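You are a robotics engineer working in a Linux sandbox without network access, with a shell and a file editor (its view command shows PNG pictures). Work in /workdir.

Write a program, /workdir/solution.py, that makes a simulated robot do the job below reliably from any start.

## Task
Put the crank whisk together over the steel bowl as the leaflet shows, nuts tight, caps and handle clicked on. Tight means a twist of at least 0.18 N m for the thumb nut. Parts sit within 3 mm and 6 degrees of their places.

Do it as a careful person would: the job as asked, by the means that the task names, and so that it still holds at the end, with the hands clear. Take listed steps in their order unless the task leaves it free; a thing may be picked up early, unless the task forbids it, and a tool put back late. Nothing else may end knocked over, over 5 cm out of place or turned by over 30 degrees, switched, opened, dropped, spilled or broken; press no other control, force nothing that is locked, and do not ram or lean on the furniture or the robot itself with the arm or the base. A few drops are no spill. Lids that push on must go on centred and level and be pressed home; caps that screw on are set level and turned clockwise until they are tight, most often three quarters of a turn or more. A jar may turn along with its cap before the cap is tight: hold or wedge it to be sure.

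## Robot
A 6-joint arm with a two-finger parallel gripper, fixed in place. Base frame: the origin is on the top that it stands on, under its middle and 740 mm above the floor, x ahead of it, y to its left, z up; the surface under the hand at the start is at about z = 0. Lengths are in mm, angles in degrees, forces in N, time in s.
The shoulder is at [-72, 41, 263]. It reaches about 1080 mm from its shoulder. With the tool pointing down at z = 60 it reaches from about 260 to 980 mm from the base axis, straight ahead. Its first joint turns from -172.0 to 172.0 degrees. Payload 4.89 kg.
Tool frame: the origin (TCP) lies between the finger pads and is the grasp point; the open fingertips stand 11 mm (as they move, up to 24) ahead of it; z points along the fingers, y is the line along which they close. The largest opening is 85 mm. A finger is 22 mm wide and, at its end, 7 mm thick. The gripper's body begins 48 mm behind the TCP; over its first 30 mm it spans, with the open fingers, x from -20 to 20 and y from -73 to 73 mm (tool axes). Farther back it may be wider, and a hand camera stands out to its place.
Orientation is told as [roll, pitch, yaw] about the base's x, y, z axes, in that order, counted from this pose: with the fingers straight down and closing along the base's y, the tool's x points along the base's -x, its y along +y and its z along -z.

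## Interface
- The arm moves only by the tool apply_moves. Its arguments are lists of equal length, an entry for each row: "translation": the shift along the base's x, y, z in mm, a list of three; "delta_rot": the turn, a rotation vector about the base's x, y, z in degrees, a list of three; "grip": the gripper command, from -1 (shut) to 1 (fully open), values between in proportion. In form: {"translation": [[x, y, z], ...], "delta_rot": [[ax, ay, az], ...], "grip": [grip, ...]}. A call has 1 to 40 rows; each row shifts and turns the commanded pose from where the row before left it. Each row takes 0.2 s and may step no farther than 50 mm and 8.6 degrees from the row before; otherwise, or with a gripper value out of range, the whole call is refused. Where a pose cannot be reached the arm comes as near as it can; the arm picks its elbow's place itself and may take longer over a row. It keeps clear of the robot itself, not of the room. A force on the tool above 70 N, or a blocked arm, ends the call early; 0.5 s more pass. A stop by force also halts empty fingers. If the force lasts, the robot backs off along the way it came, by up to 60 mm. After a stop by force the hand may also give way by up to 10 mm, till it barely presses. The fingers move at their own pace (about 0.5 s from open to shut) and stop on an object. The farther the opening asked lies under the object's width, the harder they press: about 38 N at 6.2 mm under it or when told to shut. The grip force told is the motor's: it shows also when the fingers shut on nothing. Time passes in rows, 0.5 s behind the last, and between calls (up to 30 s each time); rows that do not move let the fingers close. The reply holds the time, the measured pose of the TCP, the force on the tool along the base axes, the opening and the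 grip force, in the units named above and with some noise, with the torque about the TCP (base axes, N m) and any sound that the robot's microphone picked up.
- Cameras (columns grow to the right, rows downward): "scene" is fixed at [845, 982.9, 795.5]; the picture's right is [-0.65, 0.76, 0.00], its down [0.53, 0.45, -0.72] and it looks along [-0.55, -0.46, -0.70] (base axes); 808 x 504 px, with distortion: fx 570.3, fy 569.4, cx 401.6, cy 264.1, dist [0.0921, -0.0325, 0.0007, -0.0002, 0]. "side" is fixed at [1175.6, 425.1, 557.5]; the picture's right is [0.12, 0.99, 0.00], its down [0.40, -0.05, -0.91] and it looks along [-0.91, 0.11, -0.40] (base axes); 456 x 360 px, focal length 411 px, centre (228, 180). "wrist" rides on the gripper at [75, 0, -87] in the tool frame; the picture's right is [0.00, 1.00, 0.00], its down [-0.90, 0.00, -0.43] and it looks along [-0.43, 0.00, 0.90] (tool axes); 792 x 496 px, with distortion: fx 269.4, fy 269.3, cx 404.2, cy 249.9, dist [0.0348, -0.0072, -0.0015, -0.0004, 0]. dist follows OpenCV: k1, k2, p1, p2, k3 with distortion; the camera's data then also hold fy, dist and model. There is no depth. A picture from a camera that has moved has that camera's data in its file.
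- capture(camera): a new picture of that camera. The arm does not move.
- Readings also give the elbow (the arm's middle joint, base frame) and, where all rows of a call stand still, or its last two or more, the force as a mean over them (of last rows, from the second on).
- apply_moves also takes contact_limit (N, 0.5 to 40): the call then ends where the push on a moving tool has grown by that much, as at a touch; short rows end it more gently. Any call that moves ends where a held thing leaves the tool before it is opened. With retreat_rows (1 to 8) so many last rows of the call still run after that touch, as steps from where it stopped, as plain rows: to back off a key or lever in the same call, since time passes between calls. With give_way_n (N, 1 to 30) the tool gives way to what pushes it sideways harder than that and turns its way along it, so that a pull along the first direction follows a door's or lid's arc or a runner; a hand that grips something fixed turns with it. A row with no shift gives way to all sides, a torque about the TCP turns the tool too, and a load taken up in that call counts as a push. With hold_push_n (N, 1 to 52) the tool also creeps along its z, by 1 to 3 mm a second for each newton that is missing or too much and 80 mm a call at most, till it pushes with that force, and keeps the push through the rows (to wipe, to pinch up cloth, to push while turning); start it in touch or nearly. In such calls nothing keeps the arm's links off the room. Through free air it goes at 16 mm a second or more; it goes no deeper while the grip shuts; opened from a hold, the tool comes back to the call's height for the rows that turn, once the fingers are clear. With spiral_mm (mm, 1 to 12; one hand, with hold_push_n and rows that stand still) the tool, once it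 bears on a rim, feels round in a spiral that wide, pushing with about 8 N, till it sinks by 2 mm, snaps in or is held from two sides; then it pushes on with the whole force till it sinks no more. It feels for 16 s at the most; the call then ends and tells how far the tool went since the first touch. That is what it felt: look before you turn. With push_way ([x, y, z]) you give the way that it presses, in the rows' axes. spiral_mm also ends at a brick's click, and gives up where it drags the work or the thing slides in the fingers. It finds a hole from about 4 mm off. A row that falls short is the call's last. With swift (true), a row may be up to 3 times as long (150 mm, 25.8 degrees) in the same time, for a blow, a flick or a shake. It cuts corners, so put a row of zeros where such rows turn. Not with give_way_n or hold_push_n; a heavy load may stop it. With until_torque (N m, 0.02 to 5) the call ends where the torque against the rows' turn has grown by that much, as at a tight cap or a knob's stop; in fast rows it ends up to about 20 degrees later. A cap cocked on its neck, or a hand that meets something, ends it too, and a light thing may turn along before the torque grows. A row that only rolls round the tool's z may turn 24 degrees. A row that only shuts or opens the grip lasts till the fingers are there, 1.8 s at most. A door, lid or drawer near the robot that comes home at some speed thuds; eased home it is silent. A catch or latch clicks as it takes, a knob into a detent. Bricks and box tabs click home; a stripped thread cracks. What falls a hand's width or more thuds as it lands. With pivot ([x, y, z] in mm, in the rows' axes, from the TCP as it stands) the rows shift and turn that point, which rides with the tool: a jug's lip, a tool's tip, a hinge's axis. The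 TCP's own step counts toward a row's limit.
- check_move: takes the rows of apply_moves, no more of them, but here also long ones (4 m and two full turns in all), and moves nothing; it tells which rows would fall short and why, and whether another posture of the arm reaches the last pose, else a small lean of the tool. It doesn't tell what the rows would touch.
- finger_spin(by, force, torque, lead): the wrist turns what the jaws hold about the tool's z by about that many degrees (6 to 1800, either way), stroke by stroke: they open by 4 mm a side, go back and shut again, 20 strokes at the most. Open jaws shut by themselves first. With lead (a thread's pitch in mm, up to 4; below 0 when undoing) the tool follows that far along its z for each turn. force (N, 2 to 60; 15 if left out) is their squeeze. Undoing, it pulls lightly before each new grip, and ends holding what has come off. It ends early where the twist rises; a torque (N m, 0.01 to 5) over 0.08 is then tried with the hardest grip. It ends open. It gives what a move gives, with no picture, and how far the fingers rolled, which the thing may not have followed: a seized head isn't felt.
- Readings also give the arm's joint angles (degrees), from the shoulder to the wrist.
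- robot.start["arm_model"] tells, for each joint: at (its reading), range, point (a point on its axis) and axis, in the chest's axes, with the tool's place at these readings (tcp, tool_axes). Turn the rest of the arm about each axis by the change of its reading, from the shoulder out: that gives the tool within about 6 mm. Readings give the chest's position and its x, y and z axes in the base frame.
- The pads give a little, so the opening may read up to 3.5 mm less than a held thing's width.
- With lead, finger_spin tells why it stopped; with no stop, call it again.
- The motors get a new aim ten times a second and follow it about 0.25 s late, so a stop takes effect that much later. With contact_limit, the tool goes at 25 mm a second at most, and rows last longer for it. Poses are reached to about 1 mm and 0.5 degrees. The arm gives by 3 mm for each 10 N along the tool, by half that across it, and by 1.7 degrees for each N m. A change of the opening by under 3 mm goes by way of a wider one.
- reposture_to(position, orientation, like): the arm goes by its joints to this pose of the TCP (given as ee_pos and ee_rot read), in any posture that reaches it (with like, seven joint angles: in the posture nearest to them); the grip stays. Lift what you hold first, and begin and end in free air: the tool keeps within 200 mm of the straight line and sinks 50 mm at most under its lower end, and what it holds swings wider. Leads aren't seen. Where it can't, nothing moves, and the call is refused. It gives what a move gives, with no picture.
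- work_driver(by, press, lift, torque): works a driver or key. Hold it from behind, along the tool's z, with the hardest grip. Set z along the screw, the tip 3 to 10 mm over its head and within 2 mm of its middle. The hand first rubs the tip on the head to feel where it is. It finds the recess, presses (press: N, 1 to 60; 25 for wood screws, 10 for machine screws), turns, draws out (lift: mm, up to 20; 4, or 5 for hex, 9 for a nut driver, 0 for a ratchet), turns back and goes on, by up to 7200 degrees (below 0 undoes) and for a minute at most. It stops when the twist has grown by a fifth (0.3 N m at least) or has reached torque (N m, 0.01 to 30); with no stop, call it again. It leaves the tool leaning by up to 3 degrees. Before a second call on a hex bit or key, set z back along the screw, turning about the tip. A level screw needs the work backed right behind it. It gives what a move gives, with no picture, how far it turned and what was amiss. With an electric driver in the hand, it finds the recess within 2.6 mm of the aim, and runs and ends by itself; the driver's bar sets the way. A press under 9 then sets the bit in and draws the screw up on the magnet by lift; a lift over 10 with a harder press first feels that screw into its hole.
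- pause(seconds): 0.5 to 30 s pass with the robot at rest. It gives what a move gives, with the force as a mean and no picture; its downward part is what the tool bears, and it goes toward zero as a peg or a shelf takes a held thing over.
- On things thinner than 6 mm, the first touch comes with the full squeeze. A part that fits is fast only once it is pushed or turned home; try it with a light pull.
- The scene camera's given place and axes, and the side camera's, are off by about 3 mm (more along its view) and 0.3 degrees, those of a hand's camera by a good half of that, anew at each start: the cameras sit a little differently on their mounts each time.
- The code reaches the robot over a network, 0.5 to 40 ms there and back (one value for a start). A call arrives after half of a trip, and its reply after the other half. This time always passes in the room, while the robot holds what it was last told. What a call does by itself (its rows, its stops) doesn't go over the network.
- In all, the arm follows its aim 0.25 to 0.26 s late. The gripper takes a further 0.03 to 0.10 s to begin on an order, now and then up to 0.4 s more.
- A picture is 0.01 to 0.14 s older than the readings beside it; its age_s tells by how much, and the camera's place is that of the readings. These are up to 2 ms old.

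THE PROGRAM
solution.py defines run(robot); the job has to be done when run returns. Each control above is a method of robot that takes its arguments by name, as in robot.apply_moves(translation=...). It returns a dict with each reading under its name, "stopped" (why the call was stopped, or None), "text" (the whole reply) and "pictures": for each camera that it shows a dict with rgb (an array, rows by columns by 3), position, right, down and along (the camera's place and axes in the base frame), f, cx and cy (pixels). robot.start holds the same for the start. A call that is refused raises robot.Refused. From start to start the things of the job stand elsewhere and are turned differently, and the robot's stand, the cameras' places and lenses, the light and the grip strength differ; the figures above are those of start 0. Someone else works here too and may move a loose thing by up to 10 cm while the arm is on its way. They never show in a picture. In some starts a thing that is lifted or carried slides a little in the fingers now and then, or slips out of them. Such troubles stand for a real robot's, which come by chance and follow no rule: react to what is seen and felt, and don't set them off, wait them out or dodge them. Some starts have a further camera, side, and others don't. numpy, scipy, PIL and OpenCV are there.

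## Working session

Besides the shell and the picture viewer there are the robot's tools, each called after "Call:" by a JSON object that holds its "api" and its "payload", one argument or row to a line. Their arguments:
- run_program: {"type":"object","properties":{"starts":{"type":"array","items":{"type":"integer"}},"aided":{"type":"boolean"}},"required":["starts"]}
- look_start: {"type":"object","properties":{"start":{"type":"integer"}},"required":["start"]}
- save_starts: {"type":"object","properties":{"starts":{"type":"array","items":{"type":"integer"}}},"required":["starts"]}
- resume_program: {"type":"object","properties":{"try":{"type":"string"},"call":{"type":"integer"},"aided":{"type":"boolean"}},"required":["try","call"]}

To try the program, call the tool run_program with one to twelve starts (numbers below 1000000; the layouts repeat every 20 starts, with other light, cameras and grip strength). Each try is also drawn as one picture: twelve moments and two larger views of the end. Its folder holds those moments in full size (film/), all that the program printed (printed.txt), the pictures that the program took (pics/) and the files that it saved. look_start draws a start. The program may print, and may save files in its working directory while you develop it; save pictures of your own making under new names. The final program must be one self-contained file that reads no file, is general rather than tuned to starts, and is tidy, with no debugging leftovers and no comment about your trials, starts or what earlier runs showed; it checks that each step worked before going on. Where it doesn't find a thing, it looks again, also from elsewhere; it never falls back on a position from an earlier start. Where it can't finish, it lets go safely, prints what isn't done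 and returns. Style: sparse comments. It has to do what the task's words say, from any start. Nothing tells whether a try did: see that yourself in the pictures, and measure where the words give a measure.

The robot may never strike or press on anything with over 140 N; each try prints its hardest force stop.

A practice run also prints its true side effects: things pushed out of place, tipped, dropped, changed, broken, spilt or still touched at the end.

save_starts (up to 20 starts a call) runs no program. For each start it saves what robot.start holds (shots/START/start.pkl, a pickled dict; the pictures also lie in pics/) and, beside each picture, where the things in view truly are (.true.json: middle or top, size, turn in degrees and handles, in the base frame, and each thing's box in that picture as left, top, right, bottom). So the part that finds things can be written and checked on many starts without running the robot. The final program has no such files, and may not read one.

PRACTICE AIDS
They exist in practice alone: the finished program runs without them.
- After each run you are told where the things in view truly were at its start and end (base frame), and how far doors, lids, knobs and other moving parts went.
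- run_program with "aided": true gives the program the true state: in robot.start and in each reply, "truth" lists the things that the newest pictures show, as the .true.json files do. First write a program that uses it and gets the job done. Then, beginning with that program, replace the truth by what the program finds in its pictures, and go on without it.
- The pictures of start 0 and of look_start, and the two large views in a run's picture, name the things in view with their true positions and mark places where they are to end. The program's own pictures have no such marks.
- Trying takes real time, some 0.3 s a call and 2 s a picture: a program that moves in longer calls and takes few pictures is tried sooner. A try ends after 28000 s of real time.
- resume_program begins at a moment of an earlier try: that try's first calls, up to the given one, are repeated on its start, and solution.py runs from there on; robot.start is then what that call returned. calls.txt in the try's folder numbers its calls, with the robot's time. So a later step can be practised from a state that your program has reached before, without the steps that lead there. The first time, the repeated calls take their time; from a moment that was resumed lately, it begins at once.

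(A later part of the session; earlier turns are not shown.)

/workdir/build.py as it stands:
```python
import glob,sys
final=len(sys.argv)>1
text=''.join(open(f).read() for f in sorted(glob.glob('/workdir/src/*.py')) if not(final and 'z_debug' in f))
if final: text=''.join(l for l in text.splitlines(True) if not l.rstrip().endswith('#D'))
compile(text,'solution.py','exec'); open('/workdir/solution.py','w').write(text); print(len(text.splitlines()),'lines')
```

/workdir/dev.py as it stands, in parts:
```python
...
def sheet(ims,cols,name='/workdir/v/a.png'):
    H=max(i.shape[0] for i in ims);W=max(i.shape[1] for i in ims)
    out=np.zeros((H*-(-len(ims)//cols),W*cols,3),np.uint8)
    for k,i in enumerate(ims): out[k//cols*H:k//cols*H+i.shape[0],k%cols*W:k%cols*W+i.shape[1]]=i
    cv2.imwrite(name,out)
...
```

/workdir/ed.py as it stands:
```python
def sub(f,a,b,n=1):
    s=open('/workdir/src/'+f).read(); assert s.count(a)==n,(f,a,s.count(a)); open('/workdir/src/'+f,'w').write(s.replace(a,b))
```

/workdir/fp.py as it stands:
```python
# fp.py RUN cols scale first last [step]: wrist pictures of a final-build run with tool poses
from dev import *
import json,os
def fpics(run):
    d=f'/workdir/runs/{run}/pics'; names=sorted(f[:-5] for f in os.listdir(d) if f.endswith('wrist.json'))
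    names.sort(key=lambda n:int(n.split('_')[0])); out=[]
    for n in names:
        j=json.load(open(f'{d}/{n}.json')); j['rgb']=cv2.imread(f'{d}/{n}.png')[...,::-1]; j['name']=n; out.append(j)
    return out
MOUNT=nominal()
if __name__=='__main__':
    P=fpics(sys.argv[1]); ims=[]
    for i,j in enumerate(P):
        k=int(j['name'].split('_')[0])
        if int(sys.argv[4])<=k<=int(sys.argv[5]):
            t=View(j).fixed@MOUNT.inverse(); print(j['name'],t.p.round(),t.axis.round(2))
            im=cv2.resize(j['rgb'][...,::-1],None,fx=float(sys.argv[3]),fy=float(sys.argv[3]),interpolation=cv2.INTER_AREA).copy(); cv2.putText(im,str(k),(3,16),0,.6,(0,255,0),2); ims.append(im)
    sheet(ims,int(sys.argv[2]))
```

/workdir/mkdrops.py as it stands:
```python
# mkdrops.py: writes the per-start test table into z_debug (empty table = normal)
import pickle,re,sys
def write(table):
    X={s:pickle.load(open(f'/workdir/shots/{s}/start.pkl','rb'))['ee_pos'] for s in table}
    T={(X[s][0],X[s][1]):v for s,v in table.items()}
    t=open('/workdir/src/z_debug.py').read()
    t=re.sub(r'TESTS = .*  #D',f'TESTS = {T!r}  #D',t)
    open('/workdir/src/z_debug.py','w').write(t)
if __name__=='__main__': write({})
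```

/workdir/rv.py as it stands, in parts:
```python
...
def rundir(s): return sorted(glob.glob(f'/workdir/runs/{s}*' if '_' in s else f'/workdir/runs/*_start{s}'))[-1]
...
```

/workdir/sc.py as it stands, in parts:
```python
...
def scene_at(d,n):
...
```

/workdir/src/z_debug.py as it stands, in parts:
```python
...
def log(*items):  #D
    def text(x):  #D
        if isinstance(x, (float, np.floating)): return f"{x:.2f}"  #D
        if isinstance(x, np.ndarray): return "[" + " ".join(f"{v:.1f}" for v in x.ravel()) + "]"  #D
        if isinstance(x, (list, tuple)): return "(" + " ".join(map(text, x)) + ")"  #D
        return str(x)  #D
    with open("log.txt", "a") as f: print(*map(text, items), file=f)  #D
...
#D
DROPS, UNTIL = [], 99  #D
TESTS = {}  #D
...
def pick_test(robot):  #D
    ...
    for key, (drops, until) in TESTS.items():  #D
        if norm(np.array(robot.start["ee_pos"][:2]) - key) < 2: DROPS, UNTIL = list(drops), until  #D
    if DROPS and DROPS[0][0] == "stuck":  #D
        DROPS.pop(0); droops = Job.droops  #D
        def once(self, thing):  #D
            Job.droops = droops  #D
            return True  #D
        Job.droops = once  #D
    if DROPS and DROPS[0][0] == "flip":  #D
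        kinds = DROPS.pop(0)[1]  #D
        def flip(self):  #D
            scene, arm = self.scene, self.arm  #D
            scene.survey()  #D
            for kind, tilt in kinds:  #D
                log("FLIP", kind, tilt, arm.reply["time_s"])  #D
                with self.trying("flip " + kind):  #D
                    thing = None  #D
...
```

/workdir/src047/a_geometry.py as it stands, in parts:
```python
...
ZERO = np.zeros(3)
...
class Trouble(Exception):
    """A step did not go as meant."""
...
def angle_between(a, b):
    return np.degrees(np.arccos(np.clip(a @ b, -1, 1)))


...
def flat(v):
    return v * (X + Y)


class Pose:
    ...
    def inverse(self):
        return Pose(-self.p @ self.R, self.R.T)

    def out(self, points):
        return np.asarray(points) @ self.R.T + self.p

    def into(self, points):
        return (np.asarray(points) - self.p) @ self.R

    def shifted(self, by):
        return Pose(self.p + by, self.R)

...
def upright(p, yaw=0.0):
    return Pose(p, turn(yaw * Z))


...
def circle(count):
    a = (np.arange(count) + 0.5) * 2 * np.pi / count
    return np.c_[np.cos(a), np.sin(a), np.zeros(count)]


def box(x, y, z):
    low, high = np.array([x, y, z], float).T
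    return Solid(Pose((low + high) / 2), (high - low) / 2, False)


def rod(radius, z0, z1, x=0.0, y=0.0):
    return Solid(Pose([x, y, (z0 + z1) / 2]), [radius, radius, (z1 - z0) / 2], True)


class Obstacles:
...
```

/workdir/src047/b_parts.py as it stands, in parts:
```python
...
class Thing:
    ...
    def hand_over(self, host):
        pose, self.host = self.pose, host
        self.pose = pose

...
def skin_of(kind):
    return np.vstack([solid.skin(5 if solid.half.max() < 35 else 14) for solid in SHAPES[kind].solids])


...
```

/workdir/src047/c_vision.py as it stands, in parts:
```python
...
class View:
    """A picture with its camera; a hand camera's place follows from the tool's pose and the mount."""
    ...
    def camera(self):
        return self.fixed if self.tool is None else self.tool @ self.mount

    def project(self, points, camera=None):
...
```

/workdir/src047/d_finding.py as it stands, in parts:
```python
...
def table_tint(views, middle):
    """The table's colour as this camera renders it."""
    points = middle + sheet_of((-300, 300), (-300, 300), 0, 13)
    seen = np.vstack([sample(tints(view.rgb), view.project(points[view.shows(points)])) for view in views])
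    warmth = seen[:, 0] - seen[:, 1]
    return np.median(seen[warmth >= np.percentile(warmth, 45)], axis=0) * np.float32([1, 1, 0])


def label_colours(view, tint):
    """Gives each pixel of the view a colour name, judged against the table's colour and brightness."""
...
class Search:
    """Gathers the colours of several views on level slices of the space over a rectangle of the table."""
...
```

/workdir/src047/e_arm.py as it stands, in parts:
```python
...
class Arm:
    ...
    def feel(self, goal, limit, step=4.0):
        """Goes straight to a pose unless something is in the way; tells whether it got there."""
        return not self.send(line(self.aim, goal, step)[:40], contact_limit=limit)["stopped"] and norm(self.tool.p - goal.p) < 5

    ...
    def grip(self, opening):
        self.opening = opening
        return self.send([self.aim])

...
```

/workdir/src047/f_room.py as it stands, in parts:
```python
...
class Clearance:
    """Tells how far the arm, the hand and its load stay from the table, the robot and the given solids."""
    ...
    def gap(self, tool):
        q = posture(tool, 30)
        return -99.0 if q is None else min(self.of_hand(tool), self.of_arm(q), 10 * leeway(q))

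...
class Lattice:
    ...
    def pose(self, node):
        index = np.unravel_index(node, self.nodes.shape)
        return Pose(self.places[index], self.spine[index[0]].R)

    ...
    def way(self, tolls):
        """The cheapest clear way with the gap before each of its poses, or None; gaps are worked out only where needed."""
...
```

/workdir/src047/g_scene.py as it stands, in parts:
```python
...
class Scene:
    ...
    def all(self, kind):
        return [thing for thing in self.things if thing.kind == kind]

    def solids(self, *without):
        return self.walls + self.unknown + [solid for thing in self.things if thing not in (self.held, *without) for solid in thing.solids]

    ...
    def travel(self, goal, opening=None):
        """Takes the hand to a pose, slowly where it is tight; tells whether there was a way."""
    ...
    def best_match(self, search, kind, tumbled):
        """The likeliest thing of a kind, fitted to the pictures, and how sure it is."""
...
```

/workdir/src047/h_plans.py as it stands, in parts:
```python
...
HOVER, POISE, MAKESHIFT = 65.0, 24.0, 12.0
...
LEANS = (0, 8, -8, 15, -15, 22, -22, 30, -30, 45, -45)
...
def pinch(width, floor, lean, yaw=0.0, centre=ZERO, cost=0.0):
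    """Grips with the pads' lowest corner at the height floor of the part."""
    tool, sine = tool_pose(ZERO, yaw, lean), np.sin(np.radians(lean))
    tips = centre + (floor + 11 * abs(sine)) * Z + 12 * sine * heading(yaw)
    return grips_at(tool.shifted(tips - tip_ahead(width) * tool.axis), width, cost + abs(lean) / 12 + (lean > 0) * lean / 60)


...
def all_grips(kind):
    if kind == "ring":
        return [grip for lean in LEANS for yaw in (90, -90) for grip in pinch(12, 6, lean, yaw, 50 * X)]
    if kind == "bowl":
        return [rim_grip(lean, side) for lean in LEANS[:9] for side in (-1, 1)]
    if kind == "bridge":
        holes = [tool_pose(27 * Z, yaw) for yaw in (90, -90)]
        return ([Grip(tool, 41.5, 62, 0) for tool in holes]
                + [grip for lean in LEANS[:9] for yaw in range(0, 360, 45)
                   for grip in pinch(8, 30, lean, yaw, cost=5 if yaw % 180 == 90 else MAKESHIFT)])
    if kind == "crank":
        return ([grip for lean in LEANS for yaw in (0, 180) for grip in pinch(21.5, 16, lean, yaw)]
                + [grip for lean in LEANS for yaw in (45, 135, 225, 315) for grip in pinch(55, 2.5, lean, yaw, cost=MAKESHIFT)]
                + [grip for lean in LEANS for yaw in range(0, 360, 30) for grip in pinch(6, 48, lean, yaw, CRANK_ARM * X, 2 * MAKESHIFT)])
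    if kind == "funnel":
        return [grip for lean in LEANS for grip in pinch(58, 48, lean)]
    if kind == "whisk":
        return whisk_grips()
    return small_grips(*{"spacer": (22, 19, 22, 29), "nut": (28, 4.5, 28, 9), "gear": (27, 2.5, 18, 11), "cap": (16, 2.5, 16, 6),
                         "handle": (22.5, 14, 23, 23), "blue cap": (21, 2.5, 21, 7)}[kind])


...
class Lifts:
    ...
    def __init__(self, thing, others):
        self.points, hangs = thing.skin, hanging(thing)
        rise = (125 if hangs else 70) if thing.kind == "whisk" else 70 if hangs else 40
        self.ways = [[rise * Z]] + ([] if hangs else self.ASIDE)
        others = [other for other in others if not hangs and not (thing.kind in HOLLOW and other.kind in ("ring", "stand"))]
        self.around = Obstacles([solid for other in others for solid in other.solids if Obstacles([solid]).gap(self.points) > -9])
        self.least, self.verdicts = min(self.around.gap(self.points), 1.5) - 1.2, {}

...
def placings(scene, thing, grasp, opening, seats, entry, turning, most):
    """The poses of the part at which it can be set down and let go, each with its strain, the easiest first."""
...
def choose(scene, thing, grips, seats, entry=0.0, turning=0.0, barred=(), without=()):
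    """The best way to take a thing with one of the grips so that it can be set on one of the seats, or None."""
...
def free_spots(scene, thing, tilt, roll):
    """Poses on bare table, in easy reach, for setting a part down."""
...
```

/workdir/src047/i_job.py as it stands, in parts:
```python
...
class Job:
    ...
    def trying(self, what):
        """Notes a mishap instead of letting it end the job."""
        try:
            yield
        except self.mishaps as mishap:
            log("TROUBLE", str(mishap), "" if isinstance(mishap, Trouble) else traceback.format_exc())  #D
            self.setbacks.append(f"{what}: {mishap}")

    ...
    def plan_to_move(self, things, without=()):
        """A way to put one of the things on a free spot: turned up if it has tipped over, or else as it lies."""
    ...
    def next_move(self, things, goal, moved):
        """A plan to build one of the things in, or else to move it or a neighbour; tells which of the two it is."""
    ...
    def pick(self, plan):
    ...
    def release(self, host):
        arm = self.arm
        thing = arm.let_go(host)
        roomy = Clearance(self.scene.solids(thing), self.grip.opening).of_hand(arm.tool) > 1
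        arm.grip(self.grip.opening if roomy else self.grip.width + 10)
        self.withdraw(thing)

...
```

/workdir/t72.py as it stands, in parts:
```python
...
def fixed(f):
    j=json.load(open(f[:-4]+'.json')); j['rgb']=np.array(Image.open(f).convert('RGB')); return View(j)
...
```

View /workdir/runs/047_start182/film.png

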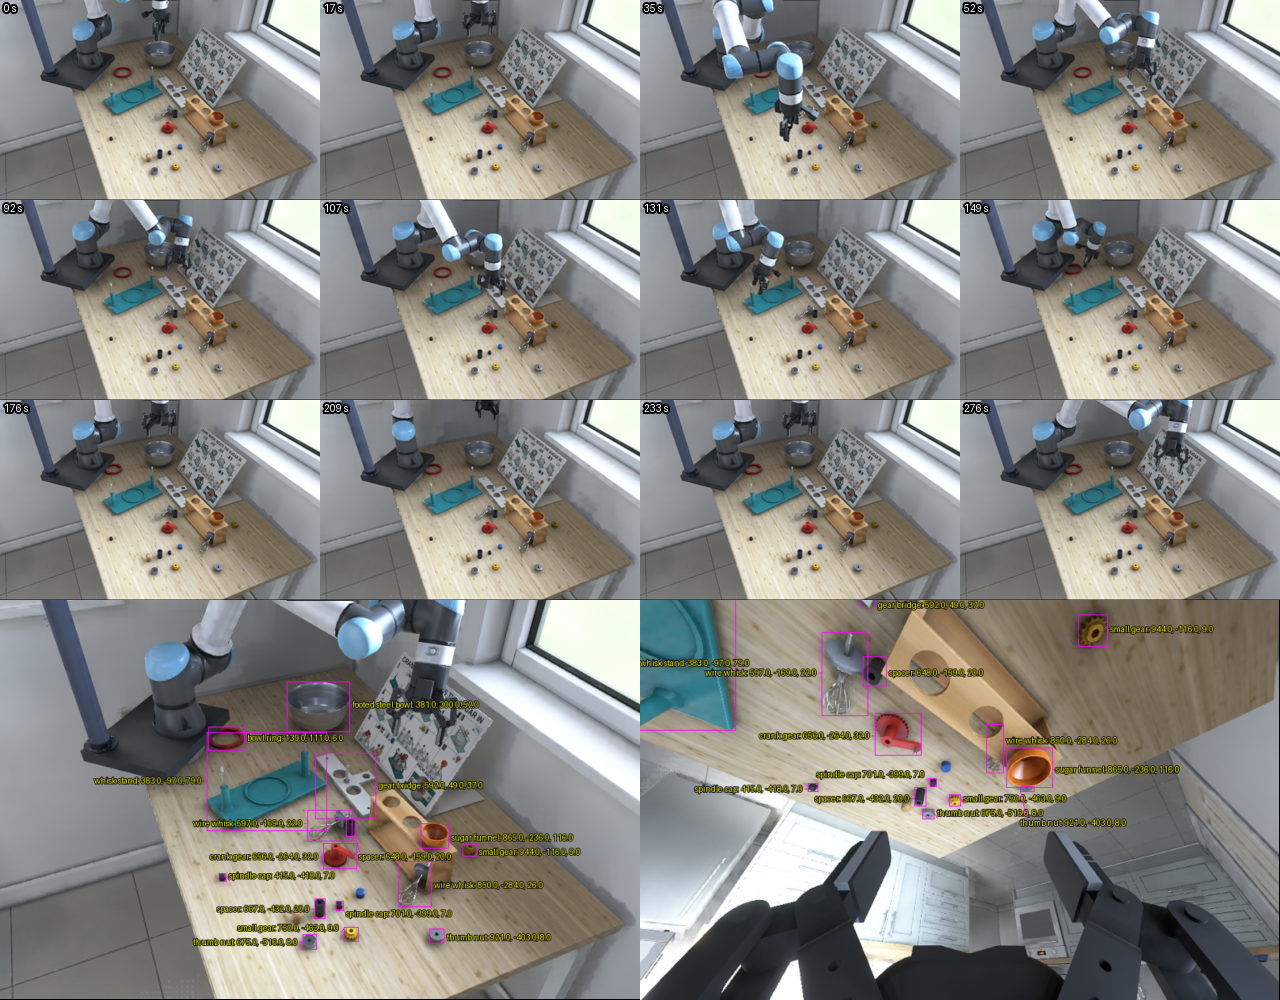

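View /workdir/v/a.png

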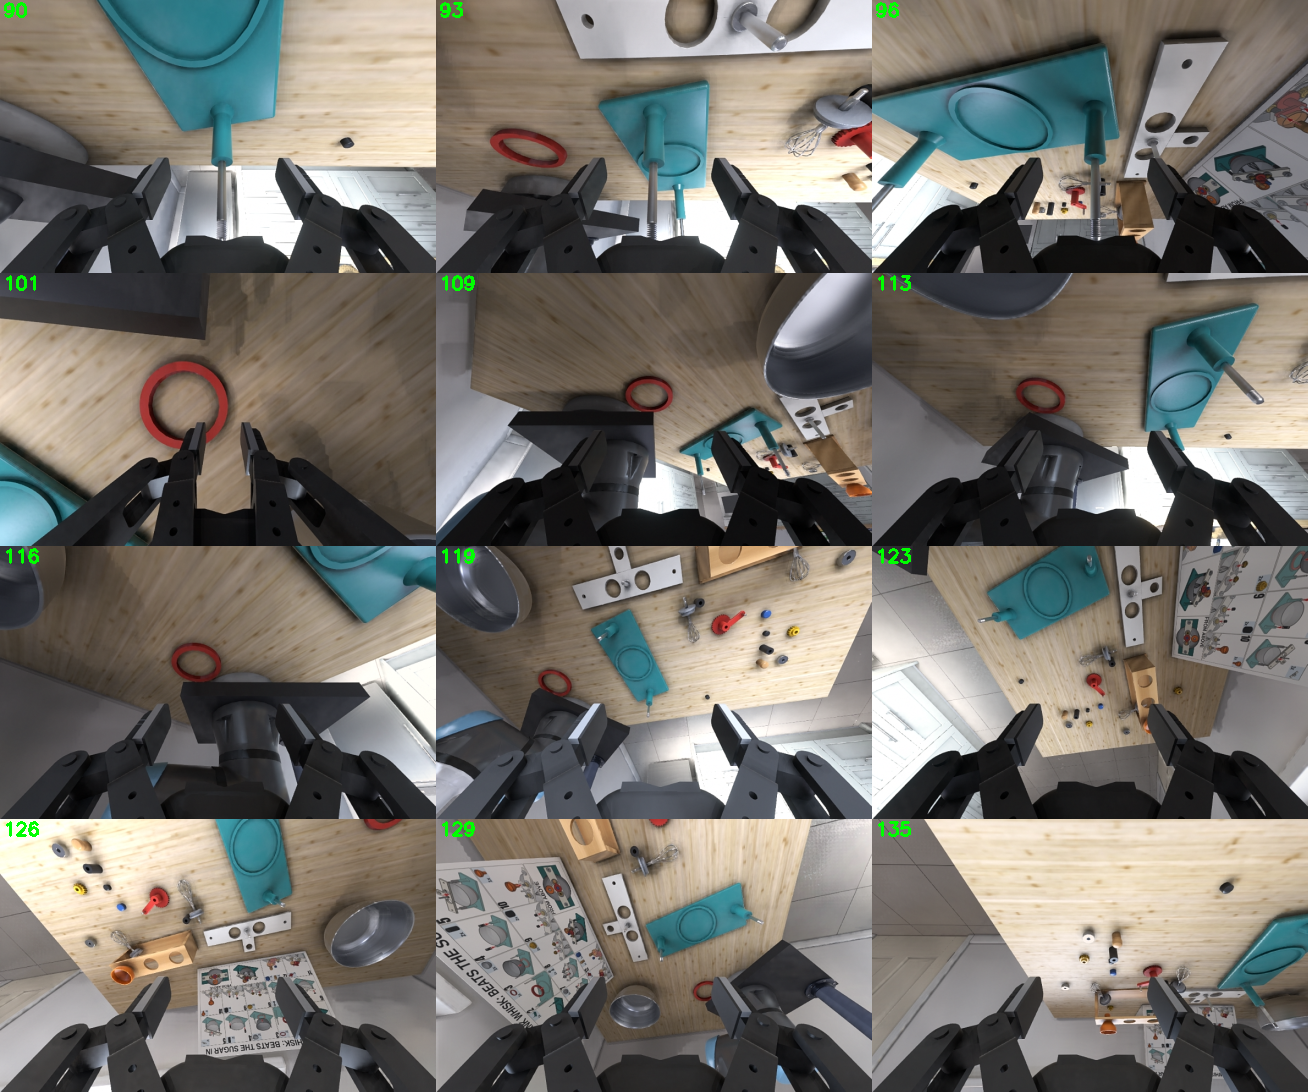

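```bash
cd /workdir; grep -n "MOUNT_PLATE" src/*.py | cut -c1-190; python3 build.py; cat > t_m.py <<'E'
from fp import *
def views(run,ns): 
    P={j['name'].split('_')[0]:j for j in fpics(run)}; return [View(P[f'{n:03d}']) for n in ns]
def seg(im,v,a,b,c,s):
    pts=np.linspace(a,b,30); pts=pts[v.camera.into(pts)[:,2]>20]
    for q in v.project(pts): cv2.circle(im,tuple(np.rint(q*s).astype(int).tolist()),1,c,-1)
def show(v,s=1):
    im=cv2.resize(np.uint8(255*(v.rgb[...,::-1]/255.)**.55),None,fx=s,fy=s)
    C=[(-115,-215),(160,-215),(160,135),(-115,135)]
    for z,c in ((100,(255,0,255)),(70,(0,255,0))):
        for a,b in zip(C,C[1:]+C[:1]): seg(im,v,[*a,z],[*b,z],c,s)
    for r,c in ((130,(0,255,255)),):
        pts=r*circle(60); pts=pts[v.camera.into(pts)[:,2]>20]
        for q in v.project(pts): cv2.circle(im,tuple(np.rint(q*s).astype(int).tolist()),1,c,-1)
    return im
if __name__=='__main__':
    sheet([show(v) for v in views('047_start182',(90,93,101,109,113,116))],2)
E
python3 t_m.py
```

```text
src/d_finding.py:183:            labels[silhouette(view, [MOUNT_PLATE, BASE_COLUMN]) & (labels != WOOD) & (labels != RED)] = UNSEEN
src/e_arm.py:8:MOUNT_PLATE = box((-115, 160), (-215, 135), (0, 100))
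src/f_room.py:15:        self.obstacles = Obstacles([MOUNT_PLATE, *solids])
src/g_scene.py:32:        return [MOUNT_PLATE, *[solid for thing in self.things if thing not in without for solid in thing.cover]]
src/g_scene.py:46:        deep = [MOUNT_PLATE, *(rod(100, 0, 99).moved(bowl.pose) for bowl in self.all("bowl") if bowl is not self.held)]
src/g_scene.py:189:        points = points[Obstacles([MOUNT_PLATE, *self.solids()]).distances(points).min(0) > 8]
src/h_plans.py:249:    taken, clearance = Obstacles([MOUNT_PLATE, *solids, *scene.reserved]), Clearance(solids, 45)
src/h_plans.py:306:    fixed, clearance = Obstacles([MOUNT_PLATE, *scene.walls]), Clearance(scene.solids(stand), 26)
src/h_plans.py:328:    around, clearance = Obstacles([MOUNT_PLATE, *solids, *scene.reserved]), Clearance(solids, 84)
2530 lines
```

View /workdir/v/a.png

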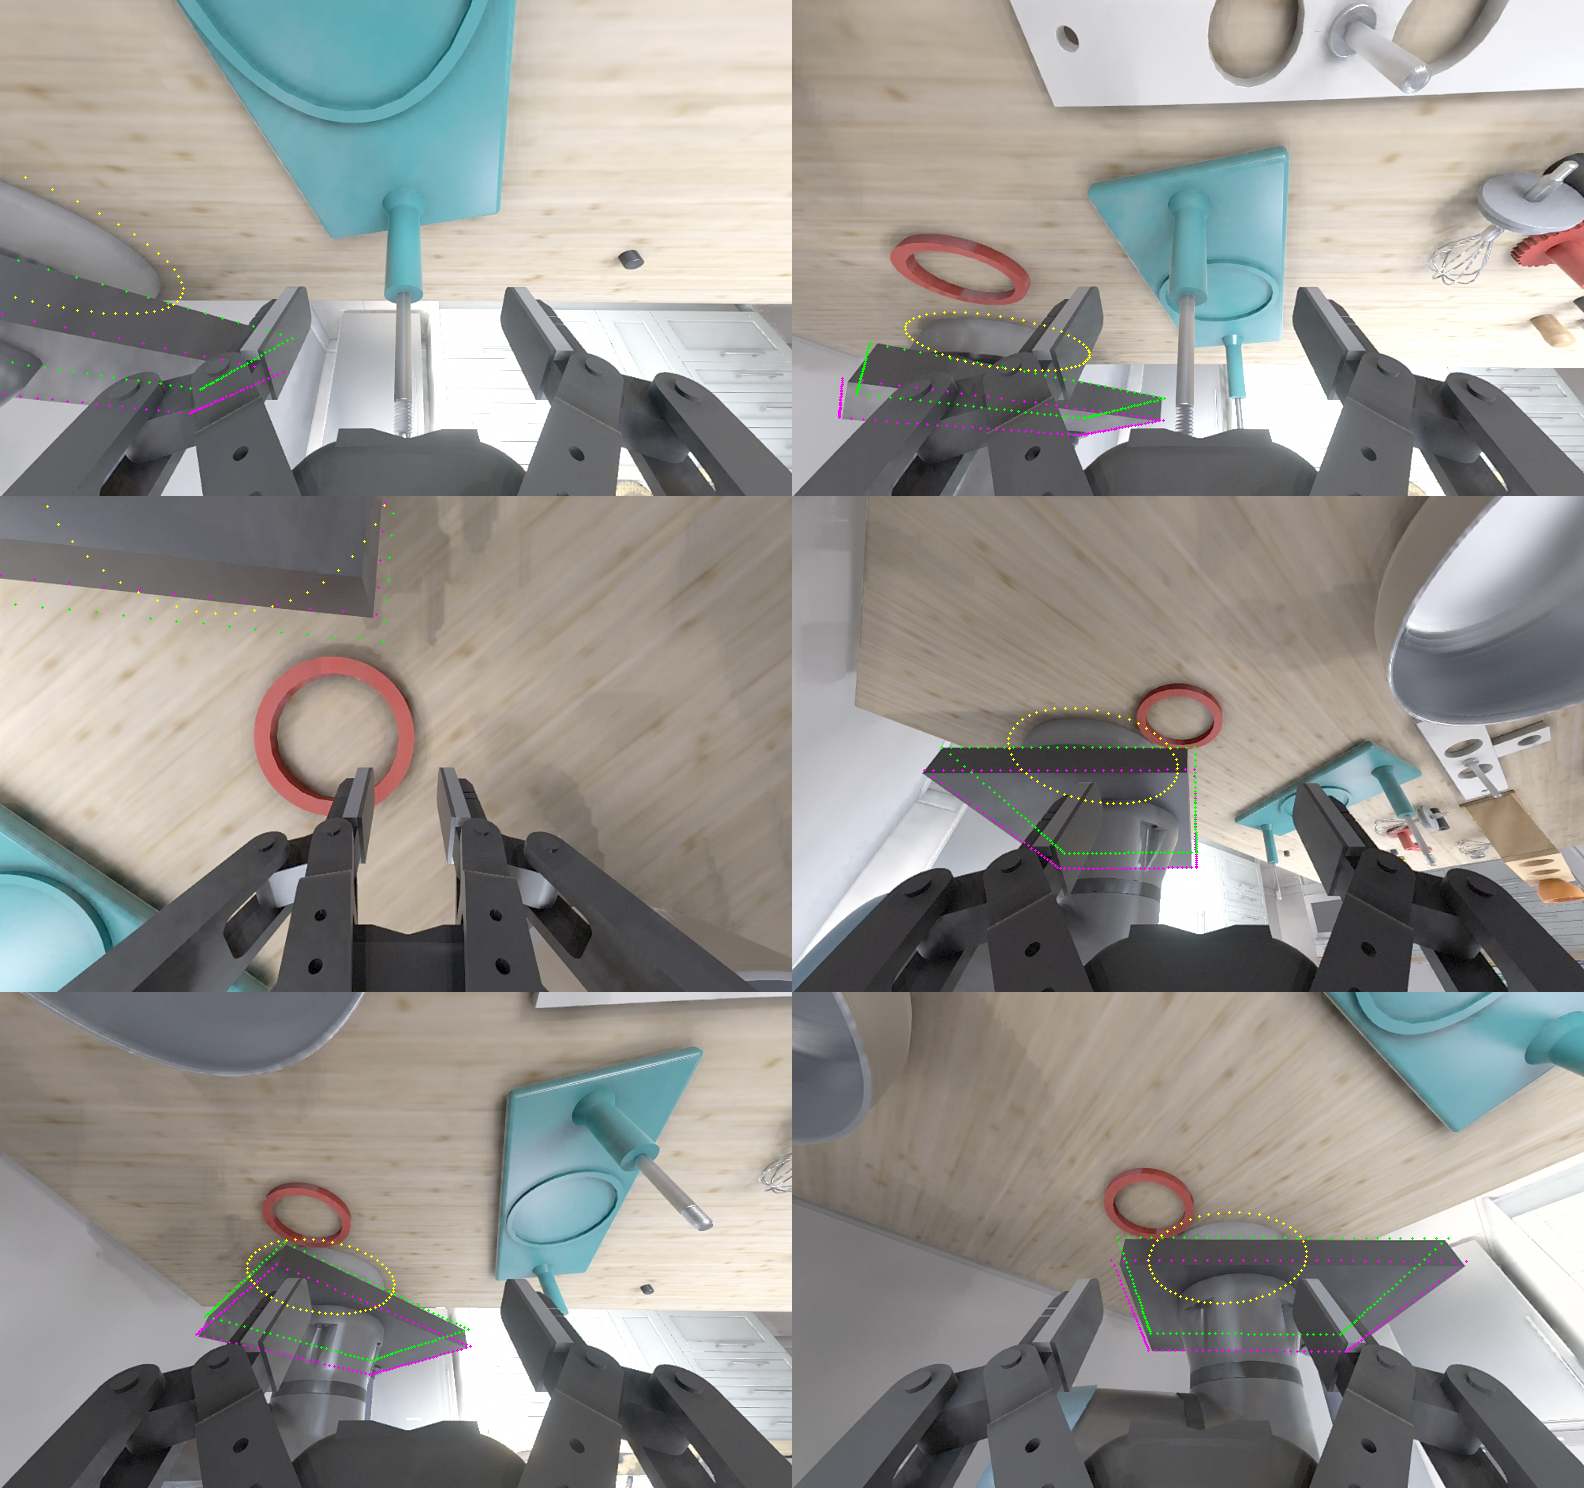

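```bash
cd /workdir; cat > e4.py <<'E'
from ed import sub
import re,glob
for f in glob.glob('/workdir/src/*.py'):
    t=open(f).read(); open(f,'w').write(t.replace('MOUNT_PLATE','MOUNT_SPACE'))
sub('e_arm.py','''MOUNT_SPACE = box((-115, 160), (-215, 135), (0, 100))
''','''MOUNT_SPACE = box((-115, 160), (-215, 135), (0, 100))
MOUNT_SOLIDS = [box((-115, 160), (-215, 135), (66, 100)), rod(113, 0, 66)]
''')
sub('f_room.py','Obstacles([MOUNT_SPACE, *solids])','Obstacles([*MOUNT_SOLIDS, *solids])')
sub('g_scene.py','return [MOUNT_SPACE, *[solid for thing in self.things if thing not in without for solid in thing.cover]]','return MOUNT_SOLIDS + [solid for thing in self.things if thing not in without for solid in thing.cover]')
sub('h_plans.py','''self.around = Obstacles([solid for other in others for solid in other.solids if Obstacles([solid]).gap(self.points) > -9])''',
'''solids = MOUNT_SOLIDS + [solid for other in others for solid in other.solids]
        self.around = Obstacles([solid for solid in solids if Obstacles([solid]).gap(self.points) > -9])''')
E
python3 e4.py; python3 build.py; cat > t_r.py <<'E'
from sc import *
from fp import fpics
import time
d=rundir('043_start2')
n=[i for i,l in enumerate(open(d+'/log.txt')) if 'plan ring' in l][0]
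n=int([l for l in open(d+'/log.txt').readlines()[:n] if 'pic' in l][-1].split()[-1])
sc,v=scene_at(d,n); ring=sc.all('ring')[0]; stand=sc.all('stand')[0]
job=Job.__new__(Job); job.scene=sc; job.barred=[]
if sys.argv[1]=='0':
    P={j['name'].split('_')[0]:j for j in fpics('047_start182')}
    vs=[View(P[f'{k:03d}']) for k in (5,8,12,15,109,113,116)]
    for w in vs: w.mount=sc.mount; w.tool=w.fixed@sc.mount.inverse(); w.width=85
    tint=table_tint(vs[:4],np.array([600,-100,0.])); vs=[label_colours(w,tint) for w in vs[4:]]
    sc.things.remove(ring); t,s=sc.best_match(Search(vs,Pose(flat(ring.pose.p)),(250,250),sc.things),'ring',True); print(t and t.pose.p,s); sc.things.append(ring)
for p in [(213,101),(190,93),(139,111),(120,115),(130,-105),(168,0),(152,-70),(100,135),(60,157),(140,-150),(205,-40),(150,80)][int(sys.argv[1])::2]:
    ring.pose=upright([*p,0]); t0=time.time()
    plan,direct=job.next_move([ring],stand.pose@Pose(18*Z),[])
    if not plan: print(p,None); continue
    tool=plan.thing.pose@plan.spin@plan.grip.tool
    w1=sc.way(Clearance(sc.solids(),plan.grip.opening),v.tool,tool.shifted(plan.back))
    keep=ring.pose; sc.arm.pose=sc.arm.tool=tool; ring.pose=keep@plan.spin; ring.hand_over(sc.arm); sc.arm.held=ring
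    seats=[stand.pose@Pose(18*Z)] if direct else free_spots(sc,ring,0,0)
    pl=placings(sc,ring,plan.grip.tool,22,seats,5,0,8)
    w2=pl and sc.way(Clearance(sc.solids(),12,ring.seat.out(skin_of('ring'))),tool.shifted(plan.lift[-1]),(pl[0][1]@plan.grip.tool).shifted(29*Z))
    ring.hand_over(None); sc.arm.held=None
    print(p,plan.thing.kind,direct,round(plan.cost,1),'lean',round(angle_between(tool.axis,-Z)),tool.p.round(),[l.round().tolist() for l in plan.lift],'gap',round(Clearance(sc.solids(ring),plan.grip.opening).gap(tool),1),w1 and w1[1].min().round(1),w2 and w2[1].min().round(1),round(time.time()-t0,1))
E
(python3 t_r.py 0 > o0.txt 2>&1 & python3 t_r.py 1 > o1.txt 2>&1; wait); cat o0.txt o1.txt
```

```text
2532 lines
[142.62 112.11   0.  ] 1.4052597508602487
(213, 101) ring True 6.8 lean 22 [209. 151.  33.] [[0.0, 0.0, 40.0]] gap 32.0 5.2 13.0 1.9
(139, 111) None
(130, -105) None
(152, -70) ring False 10.3 lean 45 [ 161. -120.   31.] [[80.0, 0.0, 4.0], [80.0, 0.0, 70.0]] gap 2.9 5.2 12.8 1.8
(60, 157) ring True 7.5 lean 30 [ 20. 187.  33.] [[0.0, 0.0, 40.0]] gap 16.3 5.2 -2.6 1.8
(205, -40) ring True 7.2 lean 30 [242.  -6.  33.] [[0.0, 0.0, 40.0]] gap 31.4 5.2 13.0 1.2
(190, 93) ring True 7.2 lean 30 [196. 143.  33.] [[0.0, 0.0, 40.0]] gap 26.1 5.2 13.0 1.6
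(120, 115) None
(168, 0) ring True 8.9 lean 45 [201.  39.  31.] [[0.0, 0.0, 40.0]] gap 11.5 5.2 -2.9 0.9
(100, 135) ring False 7.2 lean 45 [ 56. 160.  31.] [[0.0, 0.0, 40.0]] gap 6.0 5.2 -2.9 2.7
(140, -150) None
(150, 80) ring False 10.8 lean 45 [159. 130.  31.] [[80.0, 0.0, 4.0], [80.0, 0.0, 70.0]] gap 2.8 5.2 12.0 1.7
```

```bash
cd /workdir; cat > e5.py <<'E'
from ed import sub
sub('h_plans.py','''        return [grip for lean in LEANS for yaw in (90, -90) for grip in pinch(12, 6, lean, yaw, 50 * X)]
''','''        return [grip for lean in (*LEANS, 55, -55, -64, -72) for yaw in (90, -90)
                for grip in pinch(12, 6, lean, yaw, 50 * X, MAKESHIFT * (lean not in LEANS))]
''')
E
python3 e5.py; python3 build.py; (python3 t_r.py 0 > o0.txt 2>&1 & python3 t_r.py 1 > o1.txt 2>&1; wait); cat o0.txt o1.txt; sed -n 96,130p src/b_parts.py
```

```text
2533 lines
[142.62 112.11   0.  ] 1.4052597508602487
(213, 101) ring True 6.8 lean 22 [209. 151.  33.] [[0.0, 0.0, 40.0]] gap 32.0 5.2 13.0 2.0
(139, 111) ring False 21.8 lean 64 [159. 158.  27.] [[80.0, 0.0, 4.0], [80.0, 0.0, 70.0]] gap 6.4 5.2 1.1 1.8
(130, -105) None
(152, -70) ring False 10.3 lean 45 [ 161. -120.   31.] [[80.0, 0.0, 4.0], [80.0, 0.0, 70.0]] gap 2.9 5.2 12.8 1.8
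(60, 157) ring True 7.5 lean 30 [ 20. 187.  33.] [[0.0, 0.0, 40.0]] gap 16.3 5.2 -2.6 1.8
(205, -40) ring True 7.2 lean 30 [242.  -6.  33.] [[0.0, 0.0, 40.0]] gap 31.4 5.2 13.0 1.2
(190, 93) ring True 7.2 lean 30 [196. 143.  33.] [[0.0, 0.0, 40.0]] gap 26.1 5.2 13.0 1.6
(120, 115) ring False 21.7 lean 64 [ 73. 135.  27.] [[0.0, 80.0, 4.0], [0.0, 80.0, 70.0]] gap 6.4 5.2 2.1 1.4
(168, 0) ring True 8.9 lean 45 [201.  39.  31.] [[0.0, 0.0, 40.0]] gap 11.5 5.2 -2.9 0.9
(100, 135) ring False 7.2 lean 45 [ 56. 160.  31.] [[0.0, 0.0, 40.0]] gap 6.0 5.2 -2.9 2.7
(140, -150) ring False 24.9 lean 55 [ 150. -100.   29.] [[80.0, 0.0, 4.0], [80.0, 0.0, 70.0]] gap 1.4 5.2 2.0 1.4
(150, 80) ring False 10.8 lean 45 [159. 130.  31.] [[80.0, 0.0, 4.0], [80.0, 0.0, 70.0]] gap 2.8 5.2 12.0 1.7
def tip_ahead(width):
    return np.sqrt(57.15 ** 2 - (width / 2 - 6) ** 2) - 32.85


def finger_solids(width):
    tip, half = tip_ahead(width), width / 2
    return both(lambda s: [box((-11, 11), sorted((s * half, s * (half + 8))), (tip - 9, tip)),
                           box((-11, 11), sorted((s * half, s * (half + 13))), (tip - 38, tip - 9))])


def knuckle_solids(width):
    tip, half = tip_ahead(width), width / 2
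    return [box((-20, 20), (-63 - 0.14 * width, 63 + 0.14 * width), (-95, -52)),
            *both(lambda s: [box((-14, 14), sorted((s * half, s * (half + 23))), (tip - 46, tip - 35)),
                             box((-19.5, 19.5), sorted((s * 0.5 * half, s * (0.75 * half + 43))), (-52, tip - 44))])]


HOUSING = [rod(39, -150, -86), box((-58, -30), (-18, 18), (-126, -82)), box((30, 70), (-17, 17), (-124, -89)),
           box((66, 100), (-17, 17), (-119, -82))]


@functools.lru_cache(maxsize=None)
def hand_skin(width):
    """Points on the fingers, and on the rest of the hand."""
    return (np.vstack([solid.skin(6) for solid in finger_solids(width)]),
            np.vstack([solid.skin(13) for solid in knuckle_solids(width) + HOUSING]))
```

```bash
cd /workdir; cat > e6.py <<'E'
from ed import sub
sub('e_arm.py','rod(113, 0, 66)]','rod(112, 0, 30), rod(95, 30, 66)]')
sub('z_debug.py','DROPS, UNTIL = [], 99','DROPS, UNTIL = [], 1')
sub('z_debug.py','''    if DROPS and DROPS[0][0] == "flip":  #D''','''    if DROPS and DROPS[0][0] == "under":  #D
        place, clear = DROPS.pop(0)[1], Job.clear_site  #D
        def under(self, site):  #D
            clear(self, site)  #D
            scene, arm = self.scene, self.arm  #D
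            ring = scene.all("ring")[0]; home = ring.pose  #D
            ring.pose = upright([*place, 0]); there = self.plan_to_move([ring]); tool = there and ring.pose @ there.spin @ there.grip.tool; ring.pose = home  #D
            plan = there and choose(scene, ring, [there.grip], [home])  #D
            if not plan: print("no test plan", bool(there)); return  #D
            with self.trying("test"):  #D
                self.pick(plan)  #D
                if not scene.travel(tool.shifted(there.lift[-1])): raise Trouble("no test way")  #D
                log("TEST", [arm.feel(tool.shifted(s), 10) for s in (there.lift[0], ZERO)], arm.tool.p, tool.p)  #D
                self.release(None); arm.lost = ring  #D
        Job.clear_site = under  #D
    if DROPS and DROPS[0][0] == "flip":  #D''')
import mkdrops
mkdrops.write({5:([("under",(142,-100),0)],1),9:([("under",(128,115),0)],1),6:([("under",(155,-80),0)],1)})
E
python3 e6.py; python3 build.py; python3 -c "import solution"
```

```text
2548 lines
```

Call:
{"api": "run_program", "payload": {
  "starts": [182,5,9,6],
  "aided": true
}}

```text
start 182: the program ran to its end; ended at 175 s after 116 calls; force stops 0; side effects: none; picture: runs/048_start182/film.png
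truly, at the start (base frame, mm): whisk stand middle [383.0, -97.0, 79.0], turned 58.0 degrees; bowl ring middle [213.0, 101.0, 6.0], turned -71.0 degrees; footed steel bowl middle [381.0, 300.0, 52.0], turned 44.0 degrees; gear bridge middle [592.0, 49.0, 37.0], turned -43.0 degrees; spacer middle [648.0, -159.0, 20.0], turned -173.0 degrees; wire whisk middle [597.0, -169.0, 22.0], turned 148.0 degrees; small gear middle [944.0, -116.0, 9.0], turned 112.0 degrees; spacer middle [667.0, -432.0, 20.0], turned -135.0 degrees; wire whisk middle [850.0, -284.0, 26.0], turned 9.0 degrees; small gear middle [750.0, -463.0, 9.0], turned 92.0 degrees; crank gear middle [656.0, -264.0, 32.0], turned -14.0 degrees; sugar funnel middle [865.0, -236.0, 116.0], turned -40.0 degrees; thumb nut middle [675.0, -516.0, 8.0], turned -35.0 degrees; spindle cap middle [701.0, -399.0, 7.0], turned 125.0 degrees; thumb nut middle [921.0, -403.0, 8.0], turned -130.0 degrees; spindle cap middle [415.0, -418.0, 7.0], turned -74.0 degrees
truly, at the end (base frame, mm): whisk stand middle [383.0, -97.0, 79.0], turned 58.0 degrees; bowl ring middle [384.0, -98.0, 24.0], turned -129.0 degrees; footed steel bowl middle [381.0, 300.0, 52.0], turned 44.0 degrees; gear bridge middle [592.0, 49.0, 37.0], turned -43.0 degrees; spacer middle [648.0, -159.0, 20.0], turned -173.0 degrees; wire whisk middle [597.0, -169.0, 22.0], turned 148.0 degrees; small gear middle [944.0, -116.0, 9.0], turned 112.0 degrees; spacer middle [667.0, -432.0, 20.0], turned -135.0 degrees; wire whisk middle [850.0, -284.0, 26.0], turned 9.0 degrees; small gear middle [750.0, -463.0, 9.0], turned 92.0 degrees; crank gear middle [656.0, -264.0, 32.0], turned -14.0 degrees; sugar funnel middle [865.0, -236.0, 116.0], turned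 -40.0 degrees; thumb nut middle [675.0, -516.0, 8.0], turned -35.0 degrees; spindle cap middle [701.0, -399.0, 7.0], turned 125.0 degrees; thumb nut middle [921.0, -403.0, 8.0], turned -130.0 degrees; spindle cap middle [415.0, -418.0, 7.0], turned -74.0 degrees
Stopped, as the test ends here. Not built in: bowl, spacer, spacer, bridge, nut, nut, whisk, whisk, gear, gear, cap, cap, funnel, crank, handle, blue cap.

start 5: the program ran to its end; ended at 195 s after 133 calls; force stops 0; side effects: none; picture: runs/048_start5/film.png
truly, at the start (base frame, mm): whisk stand middle [415.0, -191.0, 79.0], turned 75.0 degrees; bowl ring middle [208.0, -35.0, 6.0], turned -51.0 degrees; footed steel bowl middle [361.0, 319.0, 52.0], turned 106.0 degrees; gear bridge middle [597.0, -19.0, 37.0], turned -44.0 degrees; spacer middle [925.0, -413.0, 20.0], turned 157.0 degrees; wire whisk middle [562.0, -386.0, 22.0], turned -54.0 degrees; small gear middle [708.0, -456.0, 9.0], turned 169.0 degrees; spacer middle [584.0, -337.0, 20.0], turned -71.0 degrees; wire whisk middle [778.0, -452.0, 22.0], turned 176.0 degrees; small gear middle [658.0, -505.0, 9.0], turned 66.0 degrees; crank gear middle [678.0, -318.0, 32.0], turned -46.0 degrees; sugar funnel middle [858.0, -309.0, 116.0], turned -59.0 degrees; thumb nut middle [607.0, -247.0, 8.0], turned -167.0 degrees; spindle cap middle [561.0, -411.0, 7.0], turned -50.0 degrees; thumb nut middle [884.0, -460.0, 8.0], turned -112.0 degrees; spindle cap middle [816.0, -538.0, 7.0], turned -154.0 degrees
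truly, at the end (base frame, mm): whisk stand middle [415.0, -191.0, 79.0], turned 75.0 degrees; bowl ring middle [414.0, -191.0, 24.0], turned -98.0 degrees; footed steel bowl middle [361.0, 319.0, 52.0], turned 106.0 degrees; gear bridge middle [597.0, -19.0, 37.0], turned -44.0 degrees; spacer middle [925.0, -413.0, 20.0], turned 157.0 degrees; wire whisk middle [562.0, -386.0, 22.0], turned -54.0 degrees; small gear middle [708.0, -456.0, 9.0], turned 169.0 degrees; spacer middle [584.0, -337.0, 20.0], turned -71.0 degrees; wire whisk middle [778.0, -452.0, 22.0], turned 176.0 degrees; small gear middle [658.0, -505.0, 9.0], turned 66.0 degrees; crank gear middle [678.0, -318.0, 32.0], turned -46.0 degrees; sugar funnel middle [858.0, -309.0, 116.0], turned -59.0 degrees; thumb nut middle [607.0, -247.0, 8.0], turned -167.0 degrees; spindle cap middle [561.0, -411.0, 7.0], turned -50.0 degrees; thumb nut middle [884.0, -460.0, 8.0], turned -112.0 degrees; spindle cap middle [816.0, -538.0, 7.0], turned -154.0 degrees
Stopped, as the test ends here. Not built in: bowl, spacer, spacer, bridge, nut, nut, whisk, whisk, gear, gear, cap, cap, funnel, crank, handle, blue cap.
Setbacks on the way: test: it is not where it was.

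start 9: the program ran to its end; ended at 175 s after 118 calls; force stops 0; side effects: none; picture: runs/048_start9/film.png
truly, at the start (base frame, mm): whisk stand middle [348.0, 44.0, 79.0], turned 89.0 degrees; bowl ring middle [190.0, 93.0, 6.0], turned 15.0 degrees; footed steel bowl middle [111.0, 316.0, 52.0], turned -173.0 degrees; gear bridge middle [427.0, 278.0, 37.0], turned -2.0 degrees; spacer middle [935.0, -20.0, 20.0], turned 0.0 degrees; wire whisk middle [835.0, 393.0, 23.0], turned -84.0 degrees; small gear middle [682.0, 191.0, 9.0], turned 53.0 degrees; spacer middle [598.0, 164.0, 20.0], turned 132.0 degrees; wire whisk middle [741.0, 89.0, 22.0], turned 4.0 degrees; small gear middle [785.0, 443.0, 9.0], turned 76.0 degrees; crank gear middle [499.0, 114.0, 32.0], turned -145.0 degrees; sugar funnel middle [832.0, 302.0, 116.0], turned 2.0 degrees; thumb nut middle [900.0, 111.0, 8.0], turned 166.0 degrees; spindle cap middle [709.0, 74.0, 7.0], turned -171.0 degrees; thumb nut middle [805.0, -102.0, 8.0], turned -151.0 degrees; spindle cap middle [651.0, -19.0, 7.0], turned -98.0 degrees
truly, at the end (base frame, mm): whisk stand middle [348.0, 44.0, 79.0], turned 89.0 degrees; bowl ring middle [349.0, 43.0, 24.0], turned 10.0 degrees; footed steel bowl middle [111.0, 316.0, 52.0], turned -173.0 degrees; gear bridge middle [427.0, 278.0, 37.0], turned -2.0 degrees; spacer middle [935.0, -20.0, 20.0], turned 0.0 degrees; wire whisk middle [835.0, 393.0, 23.0], turned -84.0 degrees; small gear middle [682.0, 191.0, 9.0], turned 53.0 degrees; spacer middle [598.0, 164.0, 20.0], turned 132.0 degrees; wire whisk middle [741.0, 89.0, 22.0], turned 4.0 degrees; small gear middle [785.0, 443.0, 9.0], turned 76.0 degrees; crank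 gear middle [499.0, 114.0, 32.0], turned -145.0 degrees; sugar funnel middle [832.0, 302.0, 116.0], turned 2.0 degrees; thumb nut middle [900.0, 111.0, 8.0], turned 166.0 degrees; spindle cap middle [709.0, 74.0, 7.0], turned -171.0 degrees; thumb nut middle [805.0, -102.0, 8.0], turned -151.0 degrees; spindle cap middle [651.0, -19.0, 7.0], turned -98.0 degrees
no test plan False
Stopped, as the test ends here. Not built in: bowl, spacer, spacer, bridge, nut, nut, whisk, whisk, gear, gear, cap, cap, funnel, crank, handle, blue cap.

start 6: the program ran to its end; ended at 293 s after 192 calls; force stops 0; side effects: none; picture: runs/048_start6/film.png
truly, at the start (base frame, mm): whisk stand middle [462.0, -146.0, 79.0], turned -39.0 degrees; bowl ring middle [205.0, -40.0, 6.0], turned -55.0 degrees; footed steel bowl middle [358.0, 185.0, 52.0], turned -47.0 degrees; gear bridge middle [570.0, 0.0, 37.0], turned -42.0 degrees; spacer middle [441.0, -447.0, 20.0], turned -13.0 degrees; wire whisk middle [623.0, -479.0, 22.0], turned -45.0 degrees; small gear middle [687.0, -333.0, 9.0], turned -29.0 degrees; spacer middle [869.0, -487.0, 20.0], turned -32.0 degrees; wire whisk middle [780.0, -172.0, 64.0], turned -43.0 degrees; small gear middle [759.0, -359.0, 9.0], turned -2.0 degrees; crank gear middle [646.0, -278.0, 32.0], turned -122.0 degrees; sugar funnel middle [874.0, -286.0, 116.0], turned -30.0 degrees; thumb nut middle [767.0, -609.0, 8.0], turned -154.0 degrees; spindle cap middle [511.0, -365.0, 7.0], turned -96.0 degrees; thumb nut middle [476.0, -406.0, 8.0], turned 123.0 degrees; spindle cap middle [768.0, -440.0, 7.0], turned -113.0 degrees
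truly, at the end (base frame, mm): whisk stand middle [462.0, -146.0, 79.0], turned -39.0 degrees; bowl ring middle [463.0, -146.0, 24.0], turned -52.0 degrees; footed steel bowl middle [358.0, 185.0, 52.0], turned -47.0 degrees; gear bridge middle [570.0, 0.0, 37.0], turned -42.0 degrees; spacer middle [441.0, -447.0, 20.0], turned -13.0 degrees; wire whisk middle [623.0, -479.0, 22.0], turned -45.0 degrees; small gear middle [687.0, -333.0, 9.0], turned -29.0 degrees; spacer middle [869.0, -487.0, 20.0], turned -32.0 degrees; wire whisk middle [780.0, -172.0, 64.0], turned -43.0 degrees; small gear middle [759.0, -359.0, 9.0], turned -2.0 degrees; crank gear middle [646.0, -278.0, 32.0], turned -122.0 degrees; sugar funnel middle [874.0, -286.0, 116.0], turned -30.0 degrees; thumb nut middle [767.0, -609.0, 8.0], turned -154.0 degrees; spindle cap middle [511.0, -365.0, 7.0], turned -96.0 degrees; thumb nut middle [476.0, -406.0, 8.0], turned 123.0 degrees; spindle cap middle [768.0, -440.0, 7.0], turned -113.0 degrees
Stopped, as the test ends here. Not built in: bowl, spacer, spacer, bridge, nut, nut, whisk, whisk, gear, gear, cap, cap, funnel, crank, handle, blue cap.
Setbacks on the way: ring: the grasp missed.
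```

```bash
cd /workdir; awk '/plan ring/{f=1} f' runs/048_start6/log.txt | grep -v "pic \|   at " | head -40 | cut -c1-150; python3 -c "
import mkdrops
mkdrops.write({5:([('under',(142,-100),0)],1),2:([('under',(139,111),0)],1),3:([('under',(125,115),0)],1)})"; python3 build.py
```

```text
  plan ring 0.00 45.00 12 30 5.89 ([0.0 0.0 40.0])
  confirm [204.8 -39.8 0.0] [-0.0 -0.2 0.0] 0.79
  width 10.60 12
   held [1.0 -0.0 1.0] 0.31
   way 0.77
   ! call 31 stopped in row 11: the force on the tool changed by as much as was asked
TEST (True False) [187.5 -41.1 31.6] [187.5 -41.0 31.0]
== ring 0 143.20 25.81
  gone ()
  candidate ring [153.8 -79.9 0.0] 0.00 0.86 0.92
  examine ring [153.7 -80.0 0.0] 0.00 0.75
   askew 0.67 [-0.0 0.0 0.5] 0.77
  measure stand [0.4 -0.3 0.0] [0.0 0.0 0.2] 0.72 4
  plan ring 0.00 45.00 12 30 9.88 ([80.0 0.0 4.0] [80.0 0.0 70.0])
   way 7.10
  confirm [154.4 -80.0 0.0] [0.7 0.0 0.0] 0.91
  width 9.60 12
   held [-1.4 -0.0 -1.4] 0.21
  in hand 1.89 0.73
  confirm [339.9 -335.1 0.0] [-0.7 0.4 0.0] 0.77
  plan ring 0.00 0.00 12 30 4.10 ([0.0 0.0 40.0])
  confirm [340.1 -335.2 0.0] [0.2 -0.1 0.0] 0.62
  width 0.00 12
TROUBLE the grasp missed 
== ring 1 226.20 40.71
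  gone ()
  candidate ring [287.9 -257.8 0.0] 0.00 0.94 0.97
  examine ring [287.7 -258.1 0.0] 0.00 0.81
   askew 0.49 [0.2 0.0 0.6] 0.88
  plan ring 0.00 0.00 12 30 4.24 ([0.0 0.0 40.0])
  confirm [287.8 -258.0 0.0] [0.2 0.1 0.0] 0.60
  width 10.90 12
   held [-0.5 -0.0 -0.0] 0.49
  in hand 0.15 0.45
   share 1.00
  measure ring [0.8 0.5 0.9] [-0.4 0.1 -50.6] 0.90 3
  adjust ring [-0.3 -0.9 18.9] -140.64
== bowl 0 290.90 55.57
STOPPED Traceback (most recent call last):
  File "solution.py", line 2410, in run
2548 lines
```

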